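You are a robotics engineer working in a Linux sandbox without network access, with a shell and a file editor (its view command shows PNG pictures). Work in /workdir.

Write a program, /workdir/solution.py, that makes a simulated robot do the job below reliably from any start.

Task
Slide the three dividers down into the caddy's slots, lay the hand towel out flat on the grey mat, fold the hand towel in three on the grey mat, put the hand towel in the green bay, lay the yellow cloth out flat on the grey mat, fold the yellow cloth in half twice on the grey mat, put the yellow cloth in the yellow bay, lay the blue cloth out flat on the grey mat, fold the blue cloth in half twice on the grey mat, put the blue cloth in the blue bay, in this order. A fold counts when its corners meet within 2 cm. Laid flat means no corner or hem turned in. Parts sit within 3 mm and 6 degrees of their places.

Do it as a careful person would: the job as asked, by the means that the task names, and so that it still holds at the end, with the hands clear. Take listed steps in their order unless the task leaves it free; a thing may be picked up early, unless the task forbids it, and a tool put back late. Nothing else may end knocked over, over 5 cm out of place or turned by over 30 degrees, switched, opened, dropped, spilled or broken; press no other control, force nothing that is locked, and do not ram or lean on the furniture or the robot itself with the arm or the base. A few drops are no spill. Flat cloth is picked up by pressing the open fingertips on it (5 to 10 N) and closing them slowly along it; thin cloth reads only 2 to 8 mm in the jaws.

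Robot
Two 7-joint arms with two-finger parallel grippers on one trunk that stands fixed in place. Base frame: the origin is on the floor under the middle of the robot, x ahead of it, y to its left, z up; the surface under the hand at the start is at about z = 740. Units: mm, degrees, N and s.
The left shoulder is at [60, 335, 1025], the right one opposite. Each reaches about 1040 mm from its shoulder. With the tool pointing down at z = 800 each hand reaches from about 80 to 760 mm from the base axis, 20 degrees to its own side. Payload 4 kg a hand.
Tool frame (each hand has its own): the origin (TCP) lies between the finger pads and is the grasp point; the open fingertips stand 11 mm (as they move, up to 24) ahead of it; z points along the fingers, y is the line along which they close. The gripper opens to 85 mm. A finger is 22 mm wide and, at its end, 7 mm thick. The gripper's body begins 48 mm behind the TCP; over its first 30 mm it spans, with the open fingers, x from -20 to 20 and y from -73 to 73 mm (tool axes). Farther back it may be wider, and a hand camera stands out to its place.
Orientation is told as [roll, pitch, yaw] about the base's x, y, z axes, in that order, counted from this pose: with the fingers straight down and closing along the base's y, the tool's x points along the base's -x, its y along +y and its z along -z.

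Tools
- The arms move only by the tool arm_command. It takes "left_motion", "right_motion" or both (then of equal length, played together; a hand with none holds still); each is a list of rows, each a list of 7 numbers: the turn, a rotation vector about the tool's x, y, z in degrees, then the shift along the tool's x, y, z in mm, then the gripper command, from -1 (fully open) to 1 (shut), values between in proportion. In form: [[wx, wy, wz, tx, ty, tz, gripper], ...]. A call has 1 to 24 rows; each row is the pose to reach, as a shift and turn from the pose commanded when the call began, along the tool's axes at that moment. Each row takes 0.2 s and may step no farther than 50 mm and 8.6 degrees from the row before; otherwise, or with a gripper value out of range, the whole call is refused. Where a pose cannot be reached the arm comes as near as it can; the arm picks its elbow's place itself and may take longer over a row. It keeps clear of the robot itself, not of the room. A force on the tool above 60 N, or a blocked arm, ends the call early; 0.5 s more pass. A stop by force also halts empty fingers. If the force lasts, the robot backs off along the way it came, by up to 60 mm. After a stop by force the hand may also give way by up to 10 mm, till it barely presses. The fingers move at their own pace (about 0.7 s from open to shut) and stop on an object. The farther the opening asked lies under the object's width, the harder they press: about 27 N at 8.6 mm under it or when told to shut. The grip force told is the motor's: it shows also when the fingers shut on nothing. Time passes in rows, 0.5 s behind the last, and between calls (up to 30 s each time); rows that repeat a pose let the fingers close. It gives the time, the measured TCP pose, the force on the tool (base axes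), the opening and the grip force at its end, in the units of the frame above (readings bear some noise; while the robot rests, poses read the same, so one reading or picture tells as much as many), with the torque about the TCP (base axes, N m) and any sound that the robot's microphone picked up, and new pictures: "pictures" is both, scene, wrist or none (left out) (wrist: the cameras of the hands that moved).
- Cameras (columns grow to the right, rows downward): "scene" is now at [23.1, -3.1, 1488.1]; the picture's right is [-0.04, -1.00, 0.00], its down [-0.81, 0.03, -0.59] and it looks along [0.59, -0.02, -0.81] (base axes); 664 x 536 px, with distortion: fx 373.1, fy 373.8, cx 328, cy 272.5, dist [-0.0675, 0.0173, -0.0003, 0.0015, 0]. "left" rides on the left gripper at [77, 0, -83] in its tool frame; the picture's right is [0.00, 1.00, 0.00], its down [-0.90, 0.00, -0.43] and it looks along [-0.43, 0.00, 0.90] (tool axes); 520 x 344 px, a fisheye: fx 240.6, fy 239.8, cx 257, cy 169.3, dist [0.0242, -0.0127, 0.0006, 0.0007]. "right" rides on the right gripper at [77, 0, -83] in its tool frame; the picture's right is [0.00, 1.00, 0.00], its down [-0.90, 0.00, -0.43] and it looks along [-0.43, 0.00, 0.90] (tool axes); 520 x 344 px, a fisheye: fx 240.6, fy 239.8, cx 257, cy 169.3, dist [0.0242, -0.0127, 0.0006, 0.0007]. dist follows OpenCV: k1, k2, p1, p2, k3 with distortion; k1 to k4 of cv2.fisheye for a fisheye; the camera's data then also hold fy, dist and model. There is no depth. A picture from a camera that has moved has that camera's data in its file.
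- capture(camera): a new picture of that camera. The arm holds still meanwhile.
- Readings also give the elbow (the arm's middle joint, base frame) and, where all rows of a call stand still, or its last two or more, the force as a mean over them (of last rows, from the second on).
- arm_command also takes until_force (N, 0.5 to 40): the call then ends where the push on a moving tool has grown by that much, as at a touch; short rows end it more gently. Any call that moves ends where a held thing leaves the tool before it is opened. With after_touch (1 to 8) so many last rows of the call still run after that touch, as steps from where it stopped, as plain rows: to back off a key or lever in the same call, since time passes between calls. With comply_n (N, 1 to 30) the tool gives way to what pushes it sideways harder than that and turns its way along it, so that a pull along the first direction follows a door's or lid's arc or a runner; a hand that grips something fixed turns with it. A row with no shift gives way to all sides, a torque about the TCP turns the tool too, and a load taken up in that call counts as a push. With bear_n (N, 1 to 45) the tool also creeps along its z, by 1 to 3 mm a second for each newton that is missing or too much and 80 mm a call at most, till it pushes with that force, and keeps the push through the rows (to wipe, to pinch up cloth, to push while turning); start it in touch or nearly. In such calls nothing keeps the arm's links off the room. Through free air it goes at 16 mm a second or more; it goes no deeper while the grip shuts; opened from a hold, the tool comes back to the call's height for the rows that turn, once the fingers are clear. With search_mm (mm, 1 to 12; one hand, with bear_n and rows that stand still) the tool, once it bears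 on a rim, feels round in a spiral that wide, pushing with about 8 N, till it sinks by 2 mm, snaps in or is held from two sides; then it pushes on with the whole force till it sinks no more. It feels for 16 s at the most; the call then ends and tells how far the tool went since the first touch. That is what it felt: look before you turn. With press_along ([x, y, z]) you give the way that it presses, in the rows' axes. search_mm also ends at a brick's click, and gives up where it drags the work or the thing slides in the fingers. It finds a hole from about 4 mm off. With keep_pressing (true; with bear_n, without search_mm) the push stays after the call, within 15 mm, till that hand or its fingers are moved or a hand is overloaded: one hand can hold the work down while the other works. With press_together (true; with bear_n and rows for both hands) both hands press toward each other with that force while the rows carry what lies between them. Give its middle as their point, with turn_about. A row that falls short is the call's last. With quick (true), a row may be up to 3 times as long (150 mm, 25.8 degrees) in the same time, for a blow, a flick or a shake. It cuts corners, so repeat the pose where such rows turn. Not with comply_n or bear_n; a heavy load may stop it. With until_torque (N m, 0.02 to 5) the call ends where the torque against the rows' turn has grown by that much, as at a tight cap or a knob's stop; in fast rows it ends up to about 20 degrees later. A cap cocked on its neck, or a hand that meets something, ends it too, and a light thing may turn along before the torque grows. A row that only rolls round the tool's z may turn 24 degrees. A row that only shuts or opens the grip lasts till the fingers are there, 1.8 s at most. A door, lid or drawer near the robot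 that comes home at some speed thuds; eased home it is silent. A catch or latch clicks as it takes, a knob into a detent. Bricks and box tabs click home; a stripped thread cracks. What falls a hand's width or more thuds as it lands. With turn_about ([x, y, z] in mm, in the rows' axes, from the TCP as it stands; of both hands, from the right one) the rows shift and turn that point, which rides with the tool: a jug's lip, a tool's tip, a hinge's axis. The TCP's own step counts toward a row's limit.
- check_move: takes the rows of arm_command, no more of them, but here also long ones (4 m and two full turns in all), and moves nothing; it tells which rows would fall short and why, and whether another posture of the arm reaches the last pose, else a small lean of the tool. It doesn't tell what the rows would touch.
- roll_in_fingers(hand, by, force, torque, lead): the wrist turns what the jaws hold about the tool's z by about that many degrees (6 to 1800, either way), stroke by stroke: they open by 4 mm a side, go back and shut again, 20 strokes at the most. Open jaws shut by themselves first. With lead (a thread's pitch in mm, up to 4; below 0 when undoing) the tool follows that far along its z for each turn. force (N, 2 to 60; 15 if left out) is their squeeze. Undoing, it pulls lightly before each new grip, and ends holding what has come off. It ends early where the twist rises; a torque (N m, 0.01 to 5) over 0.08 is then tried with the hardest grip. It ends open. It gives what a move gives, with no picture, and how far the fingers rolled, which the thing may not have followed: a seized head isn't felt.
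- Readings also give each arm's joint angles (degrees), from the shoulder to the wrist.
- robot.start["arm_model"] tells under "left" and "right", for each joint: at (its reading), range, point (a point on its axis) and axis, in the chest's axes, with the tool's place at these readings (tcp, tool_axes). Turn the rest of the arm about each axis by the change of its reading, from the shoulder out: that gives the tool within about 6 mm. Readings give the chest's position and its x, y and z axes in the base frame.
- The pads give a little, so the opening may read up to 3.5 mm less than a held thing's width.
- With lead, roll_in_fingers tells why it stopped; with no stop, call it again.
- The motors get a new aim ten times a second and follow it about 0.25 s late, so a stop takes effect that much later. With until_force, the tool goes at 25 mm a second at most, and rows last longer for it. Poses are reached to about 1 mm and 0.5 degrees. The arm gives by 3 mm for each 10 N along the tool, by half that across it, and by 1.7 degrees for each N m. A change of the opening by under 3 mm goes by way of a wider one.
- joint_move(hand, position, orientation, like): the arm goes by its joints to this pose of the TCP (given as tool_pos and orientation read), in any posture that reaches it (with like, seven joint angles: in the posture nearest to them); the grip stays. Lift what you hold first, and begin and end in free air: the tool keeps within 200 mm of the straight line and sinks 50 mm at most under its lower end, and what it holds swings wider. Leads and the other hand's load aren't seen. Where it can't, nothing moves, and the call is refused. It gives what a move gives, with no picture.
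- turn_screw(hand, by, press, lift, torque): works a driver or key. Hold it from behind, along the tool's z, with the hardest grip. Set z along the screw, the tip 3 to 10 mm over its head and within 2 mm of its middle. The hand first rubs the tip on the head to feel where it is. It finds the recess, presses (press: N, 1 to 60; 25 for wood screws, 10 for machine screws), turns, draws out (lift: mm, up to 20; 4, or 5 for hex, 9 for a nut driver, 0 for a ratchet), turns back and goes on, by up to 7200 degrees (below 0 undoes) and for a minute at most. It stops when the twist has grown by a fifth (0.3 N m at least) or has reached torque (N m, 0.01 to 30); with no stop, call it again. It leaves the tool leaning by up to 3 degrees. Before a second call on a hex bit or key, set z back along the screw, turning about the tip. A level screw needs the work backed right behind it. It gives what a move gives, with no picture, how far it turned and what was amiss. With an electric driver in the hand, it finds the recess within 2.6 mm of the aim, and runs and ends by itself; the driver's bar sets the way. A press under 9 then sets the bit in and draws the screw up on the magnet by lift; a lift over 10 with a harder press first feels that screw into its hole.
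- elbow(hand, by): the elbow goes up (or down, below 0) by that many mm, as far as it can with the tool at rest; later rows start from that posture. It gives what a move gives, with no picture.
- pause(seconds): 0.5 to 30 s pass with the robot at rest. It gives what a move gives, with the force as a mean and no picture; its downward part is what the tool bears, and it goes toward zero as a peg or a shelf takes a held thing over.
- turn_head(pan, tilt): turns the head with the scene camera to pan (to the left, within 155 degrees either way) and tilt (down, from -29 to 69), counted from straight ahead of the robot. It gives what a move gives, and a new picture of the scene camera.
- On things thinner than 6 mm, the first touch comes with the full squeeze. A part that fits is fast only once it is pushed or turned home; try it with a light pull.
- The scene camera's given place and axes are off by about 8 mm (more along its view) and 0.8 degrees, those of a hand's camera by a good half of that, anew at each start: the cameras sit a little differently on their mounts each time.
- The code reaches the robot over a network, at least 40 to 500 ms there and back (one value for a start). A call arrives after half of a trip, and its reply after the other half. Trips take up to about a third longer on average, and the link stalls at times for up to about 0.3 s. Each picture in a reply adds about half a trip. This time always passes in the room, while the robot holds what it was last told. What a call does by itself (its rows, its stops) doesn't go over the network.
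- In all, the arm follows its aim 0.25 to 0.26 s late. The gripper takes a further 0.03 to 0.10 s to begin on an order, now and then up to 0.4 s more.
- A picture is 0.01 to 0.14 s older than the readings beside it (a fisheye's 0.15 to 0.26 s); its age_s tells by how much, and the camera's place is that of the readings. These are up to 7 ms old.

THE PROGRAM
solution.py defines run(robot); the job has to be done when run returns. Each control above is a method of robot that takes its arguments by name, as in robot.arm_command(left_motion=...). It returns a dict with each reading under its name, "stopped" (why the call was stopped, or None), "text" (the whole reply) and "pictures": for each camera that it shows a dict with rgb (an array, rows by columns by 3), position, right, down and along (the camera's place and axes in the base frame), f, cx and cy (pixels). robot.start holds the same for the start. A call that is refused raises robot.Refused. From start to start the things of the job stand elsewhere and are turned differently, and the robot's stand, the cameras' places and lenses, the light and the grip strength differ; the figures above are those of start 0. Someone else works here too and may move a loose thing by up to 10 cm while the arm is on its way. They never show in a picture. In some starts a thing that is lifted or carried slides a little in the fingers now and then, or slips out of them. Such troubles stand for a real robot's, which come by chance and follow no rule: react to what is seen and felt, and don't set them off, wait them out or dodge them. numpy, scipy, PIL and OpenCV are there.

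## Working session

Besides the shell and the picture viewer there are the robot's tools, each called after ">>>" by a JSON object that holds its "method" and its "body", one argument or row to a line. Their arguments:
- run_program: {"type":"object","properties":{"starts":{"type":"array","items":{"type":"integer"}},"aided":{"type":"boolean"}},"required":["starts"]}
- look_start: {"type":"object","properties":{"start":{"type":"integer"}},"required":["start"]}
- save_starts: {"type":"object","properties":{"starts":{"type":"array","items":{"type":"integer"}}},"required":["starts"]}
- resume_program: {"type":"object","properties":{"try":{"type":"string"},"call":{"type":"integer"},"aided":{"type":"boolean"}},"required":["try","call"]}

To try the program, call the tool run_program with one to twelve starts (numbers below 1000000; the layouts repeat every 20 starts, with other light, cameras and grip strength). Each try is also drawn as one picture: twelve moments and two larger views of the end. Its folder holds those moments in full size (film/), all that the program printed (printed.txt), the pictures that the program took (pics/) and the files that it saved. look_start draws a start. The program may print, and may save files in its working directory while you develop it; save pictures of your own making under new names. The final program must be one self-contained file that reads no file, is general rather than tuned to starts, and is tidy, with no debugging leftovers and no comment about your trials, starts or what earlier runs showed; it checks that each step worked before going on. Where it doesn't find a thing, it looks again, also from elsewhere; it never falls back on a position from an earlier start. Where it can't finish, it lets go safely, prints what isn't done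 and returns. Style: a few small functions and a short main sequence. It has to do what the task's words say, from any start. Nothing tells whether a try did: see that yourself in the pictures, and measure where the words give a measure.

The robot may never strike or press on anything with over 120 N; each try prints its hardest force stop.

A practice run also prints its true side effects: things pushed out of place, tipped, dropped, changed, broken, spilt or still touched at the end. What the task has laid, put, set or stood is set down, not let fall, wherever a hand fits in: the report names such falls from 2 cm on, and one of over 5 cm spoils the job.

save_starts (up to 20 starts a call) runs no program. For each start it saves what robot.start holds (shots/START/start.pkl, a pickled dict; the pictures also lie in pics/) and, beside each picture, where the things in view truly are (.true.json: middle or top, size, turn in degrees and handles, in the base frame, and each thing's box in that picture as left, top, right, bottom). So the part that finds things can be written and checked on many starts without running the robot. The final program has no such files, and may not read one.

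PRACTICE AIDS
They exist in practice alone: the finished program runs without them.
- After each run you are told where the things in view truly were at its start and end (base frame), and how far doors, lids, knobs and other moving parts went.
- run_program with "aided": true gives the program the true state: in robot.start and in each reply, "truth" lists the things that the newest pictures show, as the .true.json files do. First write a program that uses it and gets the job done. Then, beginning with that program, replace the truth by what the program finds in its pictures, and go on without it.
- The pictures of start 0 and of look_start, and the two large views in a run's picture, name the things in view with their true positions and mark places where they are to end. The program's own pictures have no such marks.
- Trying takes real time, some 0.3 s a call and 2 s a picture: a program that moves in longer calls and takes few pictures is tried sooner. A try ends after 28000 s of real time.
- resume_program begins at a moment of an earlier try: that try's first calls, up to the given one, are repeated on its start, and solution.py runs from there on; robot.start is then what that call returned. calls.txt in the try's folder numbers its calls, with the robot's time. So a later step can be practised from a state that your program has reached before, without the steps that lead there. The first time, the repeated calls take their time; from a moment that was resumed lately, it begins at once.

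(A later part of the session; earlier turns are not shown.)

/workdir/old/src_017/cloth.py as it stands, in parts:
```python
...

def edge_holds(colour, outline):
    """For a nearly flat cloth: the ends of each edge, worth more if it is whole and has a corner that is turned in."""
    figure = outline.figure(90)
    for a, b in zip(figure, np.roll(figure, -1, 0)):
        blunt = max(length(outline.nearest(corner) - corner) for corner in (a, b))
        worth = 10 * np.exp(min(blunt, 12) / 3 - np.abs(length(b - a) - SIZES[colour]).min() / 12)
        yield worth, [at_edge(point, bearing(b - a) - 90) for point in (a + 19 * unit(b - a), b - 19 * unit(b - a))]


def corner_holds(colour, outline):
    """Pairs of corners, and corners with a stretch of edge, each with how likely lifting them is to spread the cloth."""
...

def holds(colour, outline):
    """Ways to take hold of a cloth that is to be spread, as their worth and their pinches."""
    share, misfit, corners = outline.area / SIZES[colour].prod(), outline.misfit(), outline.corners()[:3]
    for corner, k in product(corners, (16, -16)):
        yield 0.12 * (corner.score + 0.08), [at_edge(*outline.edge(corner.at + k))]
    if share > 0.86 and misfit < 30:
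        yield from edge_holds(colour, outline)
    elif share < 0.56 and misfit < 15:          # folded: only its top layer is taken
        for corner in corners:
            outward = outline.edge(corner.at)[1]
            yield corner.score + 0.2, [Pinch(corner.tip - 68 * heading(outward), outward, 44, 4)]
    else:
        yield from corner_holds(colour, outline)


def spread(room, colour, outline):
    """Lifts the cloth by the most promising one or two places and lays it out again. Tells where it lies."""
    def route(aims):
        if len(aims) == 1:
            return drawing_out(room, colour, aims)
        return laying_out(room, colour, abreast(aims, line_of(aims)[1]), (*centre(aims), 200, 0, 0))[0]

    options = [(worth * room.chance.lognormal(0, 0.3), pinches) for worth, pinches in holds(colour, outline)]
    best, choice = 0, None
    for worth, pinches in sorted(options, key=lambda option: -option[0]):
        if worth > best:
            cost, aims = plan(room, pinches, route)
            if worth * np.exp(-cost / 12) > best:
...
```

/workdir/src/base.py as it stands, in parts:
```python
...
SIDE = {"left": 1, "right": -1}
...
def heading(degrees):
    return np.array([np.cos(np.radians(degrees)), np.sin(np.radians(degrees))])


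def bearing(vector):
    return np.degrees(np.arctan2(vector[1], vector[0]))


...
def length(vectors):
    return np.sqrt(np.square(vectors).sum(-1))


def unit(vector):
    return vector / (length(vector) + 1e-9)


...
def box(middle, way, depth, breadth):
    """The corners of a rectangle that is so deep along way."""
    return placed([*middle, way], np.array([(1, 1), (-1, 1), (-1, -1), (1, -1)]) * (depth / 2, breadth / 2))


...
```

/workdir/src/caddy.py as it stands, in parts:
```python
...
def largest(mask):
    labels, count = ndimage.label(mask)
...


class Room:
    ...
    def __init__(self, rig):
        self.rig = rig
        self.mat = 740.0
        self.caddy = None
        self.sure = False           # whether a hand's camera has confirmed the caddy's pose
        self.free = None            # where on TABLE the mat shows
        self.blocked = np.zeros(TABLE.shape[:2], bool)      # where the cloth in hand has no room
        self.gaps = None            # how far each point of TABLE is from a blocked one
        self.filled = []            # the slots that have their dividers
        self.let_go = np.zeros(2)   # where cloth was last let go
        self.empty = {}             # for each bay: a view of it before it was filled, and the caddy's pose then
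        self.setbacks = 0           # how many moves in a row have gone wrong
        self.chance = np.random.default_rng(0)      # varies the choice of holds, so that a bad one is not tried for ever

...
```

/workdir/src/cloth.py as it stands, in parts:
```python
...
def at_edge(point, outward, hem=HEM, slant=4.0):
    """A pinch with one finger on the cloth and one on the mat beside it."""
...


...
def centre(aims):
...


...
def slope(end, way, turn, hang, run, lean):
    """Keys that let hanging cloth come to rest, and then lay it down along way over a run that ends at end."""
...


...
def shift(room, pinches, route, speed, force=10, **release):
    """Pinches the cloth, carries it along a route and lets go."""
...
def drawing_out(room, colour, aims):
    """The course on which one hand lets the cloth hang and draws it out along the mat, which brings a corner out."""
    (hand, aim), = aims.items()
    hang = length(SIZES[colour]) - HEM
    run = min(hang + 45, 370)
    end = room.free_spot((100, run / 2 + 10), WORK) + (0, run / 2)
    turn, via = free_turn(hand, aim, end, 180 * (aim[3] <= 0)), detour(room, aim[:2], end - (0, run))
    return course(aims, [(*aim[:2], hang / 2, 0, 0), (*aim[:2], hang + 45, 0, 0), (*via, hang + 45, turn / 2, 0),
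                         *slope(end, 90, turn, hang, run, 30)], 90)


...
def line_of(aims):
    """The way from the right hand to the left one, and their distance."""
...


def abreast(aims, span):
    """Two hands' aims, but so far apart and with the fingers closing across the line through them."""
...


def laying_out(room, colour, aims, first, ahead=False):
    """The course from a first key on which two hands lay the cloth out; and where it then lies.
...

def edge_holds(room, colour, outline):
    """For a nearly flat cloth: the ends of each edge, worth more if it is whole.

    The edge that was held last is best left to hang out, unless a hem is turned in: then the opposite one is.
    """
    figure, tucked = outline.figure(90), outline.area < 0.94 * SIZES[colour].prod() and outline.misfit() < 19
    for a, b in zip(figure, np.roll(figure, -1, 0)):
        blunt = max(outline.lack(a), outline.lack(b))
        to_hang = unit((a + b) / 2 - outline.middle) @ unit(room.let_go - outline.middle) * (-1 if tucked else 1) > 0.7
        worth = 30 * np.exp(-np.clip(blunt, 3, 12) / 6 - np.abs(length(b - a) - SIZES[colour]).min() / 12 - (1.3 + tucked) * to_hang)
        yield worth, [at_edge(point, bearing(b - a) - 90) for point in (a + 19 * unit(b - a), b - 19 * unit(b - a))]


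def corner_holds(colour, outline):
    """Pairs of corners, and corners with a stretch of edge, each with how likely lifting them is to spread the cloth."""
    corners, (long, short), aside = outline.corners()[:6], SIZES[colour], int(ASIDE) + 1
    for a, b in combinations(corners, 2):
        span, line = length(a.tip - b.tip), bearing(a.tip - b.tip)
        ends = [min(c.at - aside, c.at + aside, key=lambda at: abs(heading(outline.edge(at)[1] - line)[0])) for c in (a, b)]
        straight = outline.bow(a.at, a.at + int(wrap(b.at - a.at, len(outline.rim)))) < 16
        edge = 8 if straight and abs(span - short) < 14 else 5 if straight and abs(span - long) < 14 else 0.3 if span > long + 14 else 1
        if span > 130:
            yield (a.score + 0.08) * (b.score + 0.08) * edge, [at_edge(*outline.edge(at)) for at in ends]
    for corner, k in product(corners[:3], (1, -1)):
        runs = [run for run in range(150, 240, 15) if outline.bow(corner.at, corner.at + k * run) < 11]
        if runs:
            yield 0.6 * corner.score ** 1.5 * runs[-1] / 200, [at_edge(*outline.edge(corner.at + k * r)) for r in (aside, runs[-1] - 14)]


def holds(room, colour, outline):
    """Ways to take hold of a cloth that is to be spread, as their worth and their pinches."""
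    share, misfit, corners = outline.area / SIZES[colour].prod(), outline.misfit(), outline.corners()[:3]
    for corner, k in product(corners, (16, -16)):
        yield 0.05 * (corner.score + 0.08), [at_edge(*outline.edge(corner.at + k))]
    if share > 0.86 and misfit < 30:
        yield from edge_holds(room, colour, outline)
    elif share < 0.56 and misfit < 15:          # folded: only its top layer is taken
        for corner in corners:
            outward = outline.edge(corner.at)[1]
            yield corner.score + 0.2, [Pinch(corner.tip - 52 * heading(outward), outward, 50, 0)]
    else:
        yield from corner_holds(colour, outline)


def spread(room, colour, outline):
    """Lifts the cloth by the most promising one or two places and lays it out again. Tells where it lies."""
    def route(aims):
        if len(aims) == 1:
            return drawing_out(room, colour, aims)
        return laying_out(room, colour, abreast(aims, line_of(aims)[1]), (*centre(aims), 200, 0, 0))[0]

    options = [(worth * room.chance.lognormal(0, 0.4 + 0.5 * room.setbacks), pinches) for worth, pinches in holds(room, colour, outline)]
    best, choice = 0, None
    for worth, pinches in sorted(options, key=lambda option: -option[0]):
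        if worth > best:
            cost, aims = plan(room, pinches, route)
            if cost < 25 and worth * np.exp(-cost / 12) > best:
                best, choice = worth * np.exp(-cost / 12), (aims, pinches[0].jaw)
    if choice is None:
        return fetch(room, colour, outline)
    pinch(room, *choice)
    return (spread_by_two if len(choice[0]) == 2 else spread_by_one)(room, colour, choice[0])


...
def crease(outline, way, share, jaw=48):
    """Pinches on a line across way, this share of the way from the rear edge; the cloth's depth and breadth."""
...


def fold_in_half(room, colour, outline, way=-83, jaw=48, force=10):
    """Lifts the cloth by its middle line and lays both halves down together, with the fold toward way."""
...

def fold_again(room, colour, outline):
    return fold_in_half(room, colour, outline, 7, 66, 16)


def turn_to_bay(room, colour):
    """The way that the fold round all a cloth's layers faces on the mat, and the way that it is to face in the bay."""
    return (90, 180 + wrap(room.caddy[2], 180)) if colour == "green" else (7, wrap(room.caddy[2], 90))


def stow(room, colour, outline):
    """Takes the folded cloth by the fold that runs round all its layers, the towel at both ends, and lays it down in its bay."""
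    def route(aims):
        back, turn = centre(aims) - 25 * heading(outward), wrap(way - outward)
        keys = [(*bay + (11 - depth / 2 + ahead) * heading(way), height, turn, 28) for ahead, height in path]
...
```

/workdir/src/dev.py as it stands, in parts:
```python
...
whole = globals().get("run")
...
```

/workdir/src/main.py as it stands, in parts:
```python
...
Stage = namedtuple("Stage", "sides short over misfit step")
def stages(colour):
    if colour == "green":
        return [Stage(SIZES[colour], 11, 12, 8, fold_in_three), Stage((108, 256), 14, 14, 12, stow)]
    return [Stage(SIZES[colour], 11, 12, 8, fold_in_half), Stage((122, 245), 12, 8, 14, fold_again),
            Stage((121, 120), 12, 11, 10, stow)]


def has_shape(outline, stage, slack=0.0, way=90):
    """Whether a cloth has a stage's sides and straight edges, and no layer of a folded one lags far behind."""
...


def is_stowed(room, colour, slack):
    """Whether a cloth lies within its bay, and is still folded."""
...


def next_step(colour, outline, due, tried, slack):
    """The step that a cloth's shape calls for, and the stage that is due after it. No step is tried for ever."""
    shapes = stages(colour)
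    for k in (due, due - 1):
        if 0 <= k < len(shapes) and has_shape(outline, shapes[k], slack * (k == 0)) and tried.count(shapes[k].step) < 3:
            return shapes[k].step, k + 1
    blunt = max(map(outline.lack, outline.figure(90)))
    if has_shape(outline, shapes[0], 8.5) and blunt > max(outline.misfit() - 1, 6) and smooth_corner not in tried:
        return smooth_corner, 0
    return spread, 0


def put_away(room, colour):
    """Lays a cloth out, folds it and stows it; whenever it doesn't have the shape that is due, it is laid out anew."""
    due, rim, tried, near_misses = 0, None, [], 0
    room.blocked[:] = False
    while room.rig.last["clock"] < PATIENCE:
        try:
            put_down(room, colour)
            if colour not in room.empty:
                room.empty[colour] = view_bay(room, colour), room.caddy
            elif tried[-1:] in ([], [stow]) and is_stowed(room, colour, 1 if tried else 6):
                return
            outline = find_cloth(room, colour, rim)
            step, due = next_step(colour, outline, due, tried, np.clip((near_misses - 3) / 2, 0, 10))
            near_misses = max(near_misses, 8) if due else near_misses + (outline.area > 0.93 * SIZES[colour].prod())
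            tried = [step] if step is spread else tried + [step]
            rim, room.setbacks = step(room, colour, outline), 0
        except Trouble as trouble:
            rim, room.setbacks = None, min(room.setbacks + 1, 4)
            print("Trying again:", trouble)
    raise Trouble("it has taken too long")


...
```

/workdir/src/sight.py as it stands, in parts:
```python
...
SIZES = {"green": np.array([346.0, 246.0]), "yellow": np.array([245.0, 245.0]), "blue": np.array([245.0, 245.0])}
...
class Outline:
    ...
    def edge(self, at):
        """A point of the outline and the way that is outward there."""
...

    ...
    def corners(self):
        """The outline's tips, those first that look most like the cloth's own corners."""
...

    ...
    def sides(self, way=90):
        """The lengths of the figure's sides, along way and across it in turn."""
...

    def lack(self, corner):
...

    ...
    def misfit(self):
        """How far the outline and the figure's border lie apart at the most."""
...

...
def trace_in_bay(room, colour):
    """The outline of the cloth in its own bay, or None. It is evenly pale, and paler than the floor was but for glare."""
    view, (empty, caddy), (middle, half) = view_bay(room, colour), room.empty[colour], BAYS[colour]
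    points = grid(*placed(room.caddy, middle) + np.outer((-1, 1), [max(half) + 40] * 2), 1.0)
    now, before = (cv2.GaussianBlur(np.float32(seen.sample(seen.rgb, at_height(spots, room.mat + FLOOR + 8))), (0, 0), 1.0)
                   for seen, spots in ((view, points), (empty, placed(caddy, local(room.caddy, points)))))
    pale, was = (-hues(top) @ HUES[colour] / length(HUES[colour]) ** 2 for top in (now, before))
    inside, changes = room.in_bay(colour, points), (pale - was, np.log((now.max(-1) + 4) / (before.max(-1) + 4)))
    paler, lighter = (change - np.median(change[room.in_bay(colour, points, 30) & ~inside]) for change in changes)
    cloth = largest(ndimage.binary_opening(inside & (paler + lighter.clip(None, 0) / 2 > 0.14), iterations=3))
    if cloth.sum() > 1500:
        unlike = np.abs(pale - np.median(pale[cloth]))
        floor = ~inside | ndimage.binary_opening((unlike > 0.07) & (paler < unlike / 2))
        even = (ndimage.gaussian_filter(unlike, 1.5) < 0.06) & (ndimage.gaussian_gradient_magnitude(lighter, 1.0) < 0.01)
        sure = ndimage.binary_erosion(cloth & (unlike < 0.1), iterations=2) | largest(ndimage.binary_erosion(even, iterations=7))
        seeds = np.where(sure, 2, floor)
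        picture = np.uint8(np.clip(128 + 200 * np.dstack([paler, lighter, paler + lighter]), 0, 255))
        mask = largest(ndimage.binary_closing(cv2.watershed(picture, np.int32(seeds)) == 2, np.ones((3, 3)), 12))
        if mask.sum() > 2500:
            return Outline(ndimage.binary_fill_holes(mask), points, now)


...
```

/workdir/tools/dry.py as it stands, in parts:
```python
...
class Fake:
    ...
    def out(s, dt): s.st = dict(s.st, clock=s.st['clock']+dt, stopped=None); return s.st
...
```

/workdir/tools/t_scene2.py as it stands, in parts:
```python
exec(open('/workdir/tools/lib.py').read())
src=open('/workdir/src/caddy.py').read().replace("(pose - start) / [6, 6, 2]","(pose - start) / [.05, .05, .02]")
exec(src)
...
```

View /workdir/view/m.png

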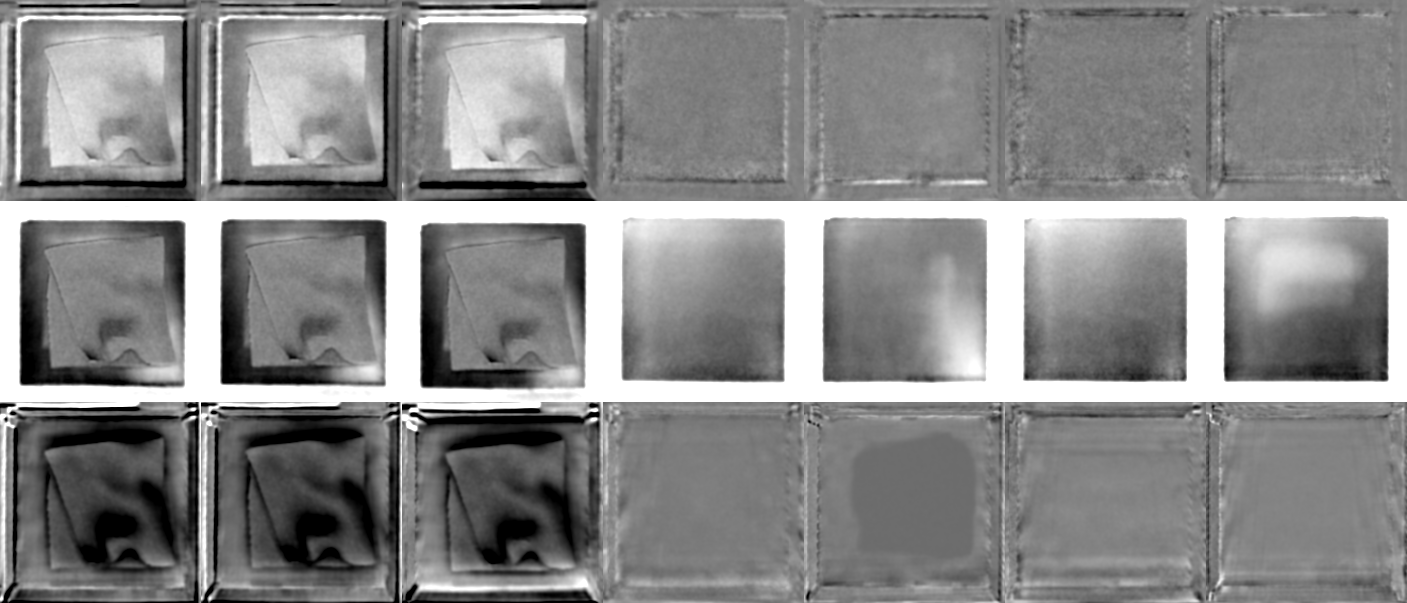

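```bash
cd /workdir && python3 - <<'EOF'
def sub(f,a,b):
    s=open(f).read(); assert s.count(a)==1,(f,a,s.count(a)); open(f,'w').write(s.replace(a,b))
sub('src/sight.py','''    cloth = largest(ndimage.binary_opening(inside & (paler + lighter.clip(None, 0) / 2 > 0.14), iterations=3))
''','''    plain = ndimage.gaussian_filter(paler + lighter.clip(None, 0) / 2, 1.5)
    cloth = largest(ndimage.binary_opening(inside & (plain > np.percentile(plain[inside], 80).clip(0.06, 0.14)), iterations=3))
''')
c='src/cloth.py'
s=open(c).read()
old=s[s.index('def edge_holds'):s.index('def corner_holds')]
sub(c,old,'''def edge_holds(colour, outline):
    """For a nearly flat cloth: the ends of each edge, worth more if it is whole."""
    figure = outline.figure(90)
    for a, b in zip(figure, np.roll(figure, -1, 0)):
        blunt, short = max(outline.lack(a), outline.lack(b)), np.abs(length(b - a) - SIZES[colour]).min()
        worth = 30 * np.exp(-np.clip(blunt, 3, 12) / 6 - min(short, 30) / 12)
        yield worth, [at_edge(point, bearing(b - a) - 90) for point in (a + 19 * unit(b - a), b - 19 * unit(b - a))]


''')
old=s[s.index('def holds(room'):s.index('    best, choice = 0, None')]
sub(c,old,'''def holds(colour, outline):
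    """Ways to take hold of a cloth that is to be spread, as their worth and their pinches."""
    for corner, k in product(outline.corners()[:3], (16, -16)):
        yield 0.05 * (corner.score + 0.08), [at_edge(*outline.edge(corner.at + k))]
    nearly_flat = outline.area > 0.86 * SIZES[colour].prod() and outline.misfit() < 30
    yield from (edge_holds if nearly_flat else corner_holds)(colour, outline)


def spread(room, colour, outline):
    """Lifts the cloth by the most promising one or two places and lays it out again. Tells where it lies.

    The side that was held last is best left to hang out, the more so the longer the cloth has stayed as it was.
    """
    def route(aims):
        if len(aims) == 1:
            return drawing_out(room, colour, aims)
        return laying_out(room, colour, abreast(aims, line_of(aims)[1]), (*centre(aims), 200, 0, 0))[0]

    def favour(pinches):
        again = unit(np.mean([hold.point for hold in pinches], 0) - outline.middle) @ unit(room.let_go - outline.middle)
        weight = room.stalls + (share > 0.74) * (3 if colour == "green" else 1.3)
        return room.chance.lognormal(-weight * max(again, -0.4), 0.4 + 0.5 * room.setbacks + 0.2 * room.stalls)

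    share = outline.area / SIZES[colour].prod()
    room.stalls, room.share = min(room.stalls + 1, 6) * (abs(share - room.share) < 0.05 and share < 0.94), share
    options = [(worth * favour(pinches), pinches) for worth, pinches in holds(colour, outline)]
''')
sub(c,'''    run = min(hang + 45, 370)
''','''    run = min(hang + 45, 370 if hand == "left" else 300)
''')
sub(c,'''*slope(end, 90, turn, hang, run, 30)], 90)''','''*slope(end, 90, turn, hang, run, 22 + 8 * SIDE[hand])], 90)''')
sub(c,'''def fold_again(room, colour, outline):
    return fold_in_half(room, colour, outline, 7, 66, 16)
''','''def fold_again(room, colour, outline):
    return fold_in_half(room, colour, outline, 7, 66, 16)


def unfold(room, colour, outline):
    """Lifts a badly folded cloth by the open edge of its top layer, and lays it out."""
    def route(aims):
        return laying_out(room, colour, aims, (*centre(aims), 120, 0, 0), ahead=twice)[0]

    twice = outline.sides().max() < 180
    shift(room, crease(outline, 7 if twice else -83, 0.36, 54)[0], route, 190)
    return box(room.let_go - 90 * heading(0 if twice else -90), 0, 290, 290)
''')
sub('src/caddy.py','''        self.setbacks = 0 ''','''        self.share, self.stalls = 0, 0      # how far a cloth was spread, and how many moves in a row have left it so
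        self.setbacks = 0 ''')
m='src/main.py'
sub(m,'Stage((108, 256), 14, 14, 12, stow)','Stage((108, 256), 15, 15, 12, stow)')
sub(m,'''    blunt = max(map(outline.lack''','''    if fold_in_half in tried and tried.count(unfold) < 3 and any(has_shape(outline, shape, 40) for shape in shapes[1:]):
        return unfold, 1
    blunt = max(map(outline.lack''')
sub(m,'is_stowed(room, colour, 1 if tried else 6)','is_stowed(room, colour, 14 if not tried else 7 if colour == "green" else 2)')
EOF
cat tools/dry.py | head -60; cat /tmp/d6.py; grep -h "arms are in each" -B3 runs/023_start6*/log.txt | grep ROUTE | cut -c1-300; grep -h "CLASH" runs/023_start6*/log.txt | grep -v "'left'" | cut -c1-150 | awk '{print $5}' | sort -n | tr '\n' ' '
```

```text
# kinematic dry run with predicted elbows and synthetic outlines: finds coding errors, awkward plans and arm clashes
import sys, os, pickle, glob, time, numpy as np
os.makedirs('/tmp/dry_start208', exist_ok=True); os.chdir('/tmp/dry_start208')
exec(open('/workdir/solution.py').read().replace('def run(', 'def run_('))
def raw(run, n): return pickle.load(open('/workdir/runs/%s/v/%04d.pkl'%(run,n),'rb'))
ST = pickle.load(open(glob.glob('/workdir/shots/*/start.pkl')[0],'rb'))
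class Fake:
    Refused = KeyError
    def __init__(s):
        s.st = dict(ST); s.start = s.st; s.st['text']='clock'; s.worst = -99; s.low = 99
        s.arms = {h: Arm(ST['arm_model'][h], ST['chest position']) for h in HANDS}
    def pose(s, h): return np.array([*s.st[h+'_tool_pos'],*s.st[h+'_orientation']])
    def ik(s, h, pose, angles, n=3):
        a = s.arms[h]
        for _ in range(n):
            frames=[np.eye(3)]
            for turn in Rotation.from_rotvec(a.axes*(angles-a.zero)[:,None],degrees=True).as_matrix(): frames.append(frames[-1]@turn)
            points=np.einsum("nij,nj->ni",frames,a.links).cumsum(0); axes=np.einsum("nij,nj->ni",frames[:-1],a.axes)
            rates=np.vstack([np.cross(axes,points[-1]-points[:-1]).T/300,axes.T])
            error=np.array([*(pose[:3]-points[-1])/300,*Rotation.from_matrix(tool_axes(pose)@(frames[-1]@a.tool).T).as_rotvec()])
            angles=angles+np.degrees(rates.T@np.linalg.solve(rates@rates.T+2e-3*np.eye(6),error)).clip(-12,12); angles=np.clip(angles,*a.stops)
        s.st[h+'_joint angles']=list(angles); s.st[h+'_elbow']=list(points[3]); s.st[h+'_tool_pos']=list(pose[:3]); s.st[h+'_orientation']=list(wrap(pose[3:]))
        if abs(angles[6])>172 or 300*length(error[:3])>12: print('DRY limit', h, pose.round(), angles.round(), round(300*length(error[:3])))
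    def out(s, dt): s.st = dict(s.st, clock=s.st['clock']+dt, stopped=None); return s.st
    def joint_move(s, hand, position, orientation, like):
        s.ik(hand, np.array([*position,*orientation]), np.array(like), 30); return s.out(4)
    def arm_command(s, **k):
        hs=[h for h in HANDS if h+'_motion' in k]; p0={h:s.pose(h) for h in hs}; n=len(k[hs[0]+'_motion']); assert n<=24
        if k.get('until_force')==2: n=min(n,2)
        for i in range(n):
            for h in hs:
                r=np.array(k[h+'_motion'][i]); A=tool_axes(p0[h])
                R=A@Rotation.from_rotvec(r[:3],degrees=True).as_matrix()@np.diag([-1,1,-1])
                s.ik(h,np.array([*(p0[h][:3]+A@r[3:6]),*Rotation.from_matrix(R).as_euler('xyz',degrees=True)]),np.array(s.st[h+'_joint angles']))
                s.st[h+'_width']=max(6.5,(1-r[6])*42.5)
            s.worst=max(s.worst,overlaps(*[balls(h,s.pose(h),np.array(s.st[h+'_elbow'])-limbs(h,s.pose(h))[1]) for h in HANDS]).max())
        return s.out(0.2*n+0.8)
    def elbow(s,hand,by):
        pose=s.pose(hand); like=[-SIDE[hand]*bearing(pose[:2]-SHOULDER[hand][:2])-10,35,-12,85,5,60,185-wind(hand,pose)]
        now=np.array(s.st[hand+'_joint angles']); d=length(np.array(s.st[hand+'_elbow'])-limbs(hand,pose)[1]); s.ik(hand,pose,np.array(like),30)
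        good=np.array(s.st[hand+'_joint angles']); s.ik(hand,pose,good+(now-good)*min(55/d,1),10); return s.out(2)
    def pause(s,**k): return s.out(1)
    def turn_head(s,**k): return s.out(1)
fake=Fake(); room=load_state(Spy(fake),'/workdir/runs/010_start208/state_survey.pkl'); rig=room.rig
scene=raw('010_start208',3) if raw('010_start208',3)[0]=='scene' else None
nums=sorted(int(f[-8:-4]) for f in glob.glob('/workdir/runs/010_start208/v/*.pkl'))
scene=next(raw('010_start208',n) for n in nums if raw('010_start208',n)[0]=='scene')
Rig.picture=lambda self,camera: scene[1]
room.map_mat(View(scene[1])); room.sure=True; room.sight_caddy=lambda hand: View(scene[1])
def shape(corners):
    corners=np.array(corners,float); pts=grid(corners.min(0)-30,corners.max(0)+30,1.0)
    m=cv2.fillPoly(np.zeros(pts.shape[:2],np.uint8),[np.int32((corners-pts[0,0])[:,::-1])],1)>0
    o=Outline(m,pts,np.full((*m.shape,3),100.)); o.view=View(scene[1]); LAST[0]=o; return o
def trial(name, f, *a):
    fake.worst=-99; t=time.time(); c=fake.st['clock']
    try: r=f(*a); r=None if r is None else (np.min(r,0).round(),np.max(r,0).round())
    except Trouble as e: r='TROUBLE %s'%e; put_down(room,'blue')
    builtins.print(name,r,'overlap',round(fake.worst),'robot s',round(fake.st['clock']-c),'cpu',round(time.time()-t,1))
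names=['tcp','g+','g-','cam','body','conn','b2','b3','b4','wr','f1','f2','f3','f4','f5','elb','sh','u1','u2','u3']
def _c2(self, goals):
room.filled=list(SLOTS)
def seen(c):
    o=shape(c); hover(room,o.rim,30); return o
_p2=pinch
def pinch(room,aims,*a,**k):
    _p2(room,aims,*a,**k); builtins.print('     pinch',[(h[0],room.rig.pose(h)[[0,1,4,5]].round().tolist(),round(room.rig.last[h+'_joint angles'][6])) for h in aims])
_g=Rig.grip
_l2=lay
def lay(room,steps,*a,**k):
    c=carry
    def cc(room,steps,*a,**k):
        r=c(room,steps,*a,**k); builtins.print('     end  ',[(h[0],room.rig.pose(h).round().tolist(),round(room.rig.last[h+'_joint angles'][6])) for h in steps[0]]); return r
    globals()['carry']=cc
    try: _l2(room,steps,*a,**k)
    finally: globals()['carry']=c
exec(open("/tmp/d7.py").read().split("for y in")[0])
for dx,turn in ((0,0),(-50,0),(20,14),(-30,-14)):
    room.caddy=np.array([442+dx,-165+dx,turn],float); room.map_mat(View(scene[1])); room.blocked[(TABLE[...,0]<575)&(TABLE[...,0]>255+dx)&(TABLE[...,1]>-60)&(TABLE[...,1]<500)]=False; room.blocked|=room.in_caddy(TABLE,3)
    builtins.print('caddy',room.caddy)
    trial('F1',fold_in_half,room,'blue',seen(box((405,235+dx),5,245,245)))
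    trial('F2',fold_again,room,'blue',seen(box((405,190+dx),7,245,122)))
    for col in ('yellow','blue'): trial('stow '+col,stow,room,col,seen(box((405,175+dx),7,122,122)))
    if dx==0==turn:
        trial('F3',fold_in_three,room,'green',seen(box((405,290),2,246,346)))
        trial('stow towel',stow,room,'green',seen(box((405,205),2,250,110)))
        trial('smooth',smooth_corner,room,'blue',seen(box((405,235),5,245,245)))
[209 510s r977] ROUTE 20 [[394.0, 290.0, 1044.0, 0.0, 0.0, 180.0], [371.0, -216.0, 966.0, 0.0, 0.0, -30.0]] {'left': [532.0, 182.0, 827.0, 4.0, 2.0, 137.0], 'right': [388.0, 309.0, 827.0, -4.0, -3.0, -35.0]}
[211 520s r984] ROUTE 18 [[330.0, 560.0, 1020.0, 0.0, 0.0, 130.0], [380.0, -400.0, 1020.0, -0.0, 0.0, -110.0]] {'left': [532.0, 182.0, 827.0, 4.0, 2.0, 137.0], 'right': [388.0, 309.0, 827.0, -4.0, -3.0, -35.0]}
[573 1515s r2271] ROUTE 21 [[381.0, 284.0, 1003.0, -0.0, 0.0, 180.0], [369.0, -214.0, 962.0, 0.0, -0.0, -30.0]] {'left': [514.0, 190.0, 827.0, 4.0, -2.0, 136.0], 'right': [402.0, 294.0, 827.0, -4.0, -6.0, -44.0]}
[575 1525s r2278] ROUTE 19 [[330.0, 560.0, 1020.0, -0.0, 0.0, 130.0], [380.0, -400.0, 1020.0, 0.0, 0.0, -110.0]] {'left': [514.0, 190.0, 827.0, 4.0, -2.0, 136.0], 'right': [402.0, 294.0, 827.0, -4.0, -6.0, -44.0]}
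[580 1533s r2287] ROUTE 24 [[391.0, 276.0, 966.0, 0.0, 10.0, 105.0], [371.0, -215.0, 966.0, 0.0, 0.0, -30.0]] {'left': [513.0, 189.0, 827.0, 4.0, -2.0, 133.0], 'right': [401.0, 293.0, 827.0, -4.0, -6.0, -44.0]}
[582 1540s r2292] ROUTE 20 [[331.0, 560.0, 1020.0, 0.0, 0.0, 130.0], [380.0, -400.0, 1020.0, 0.0, 0.0, -110.0]] {'left': [513.0, 189.0, 827.0, 4.0, -2.0, 133.0], 'right': [401.0, 293.0, 827.0, -4.0, -6.0, -44.0]}
30 31 31 31 31 32 
```

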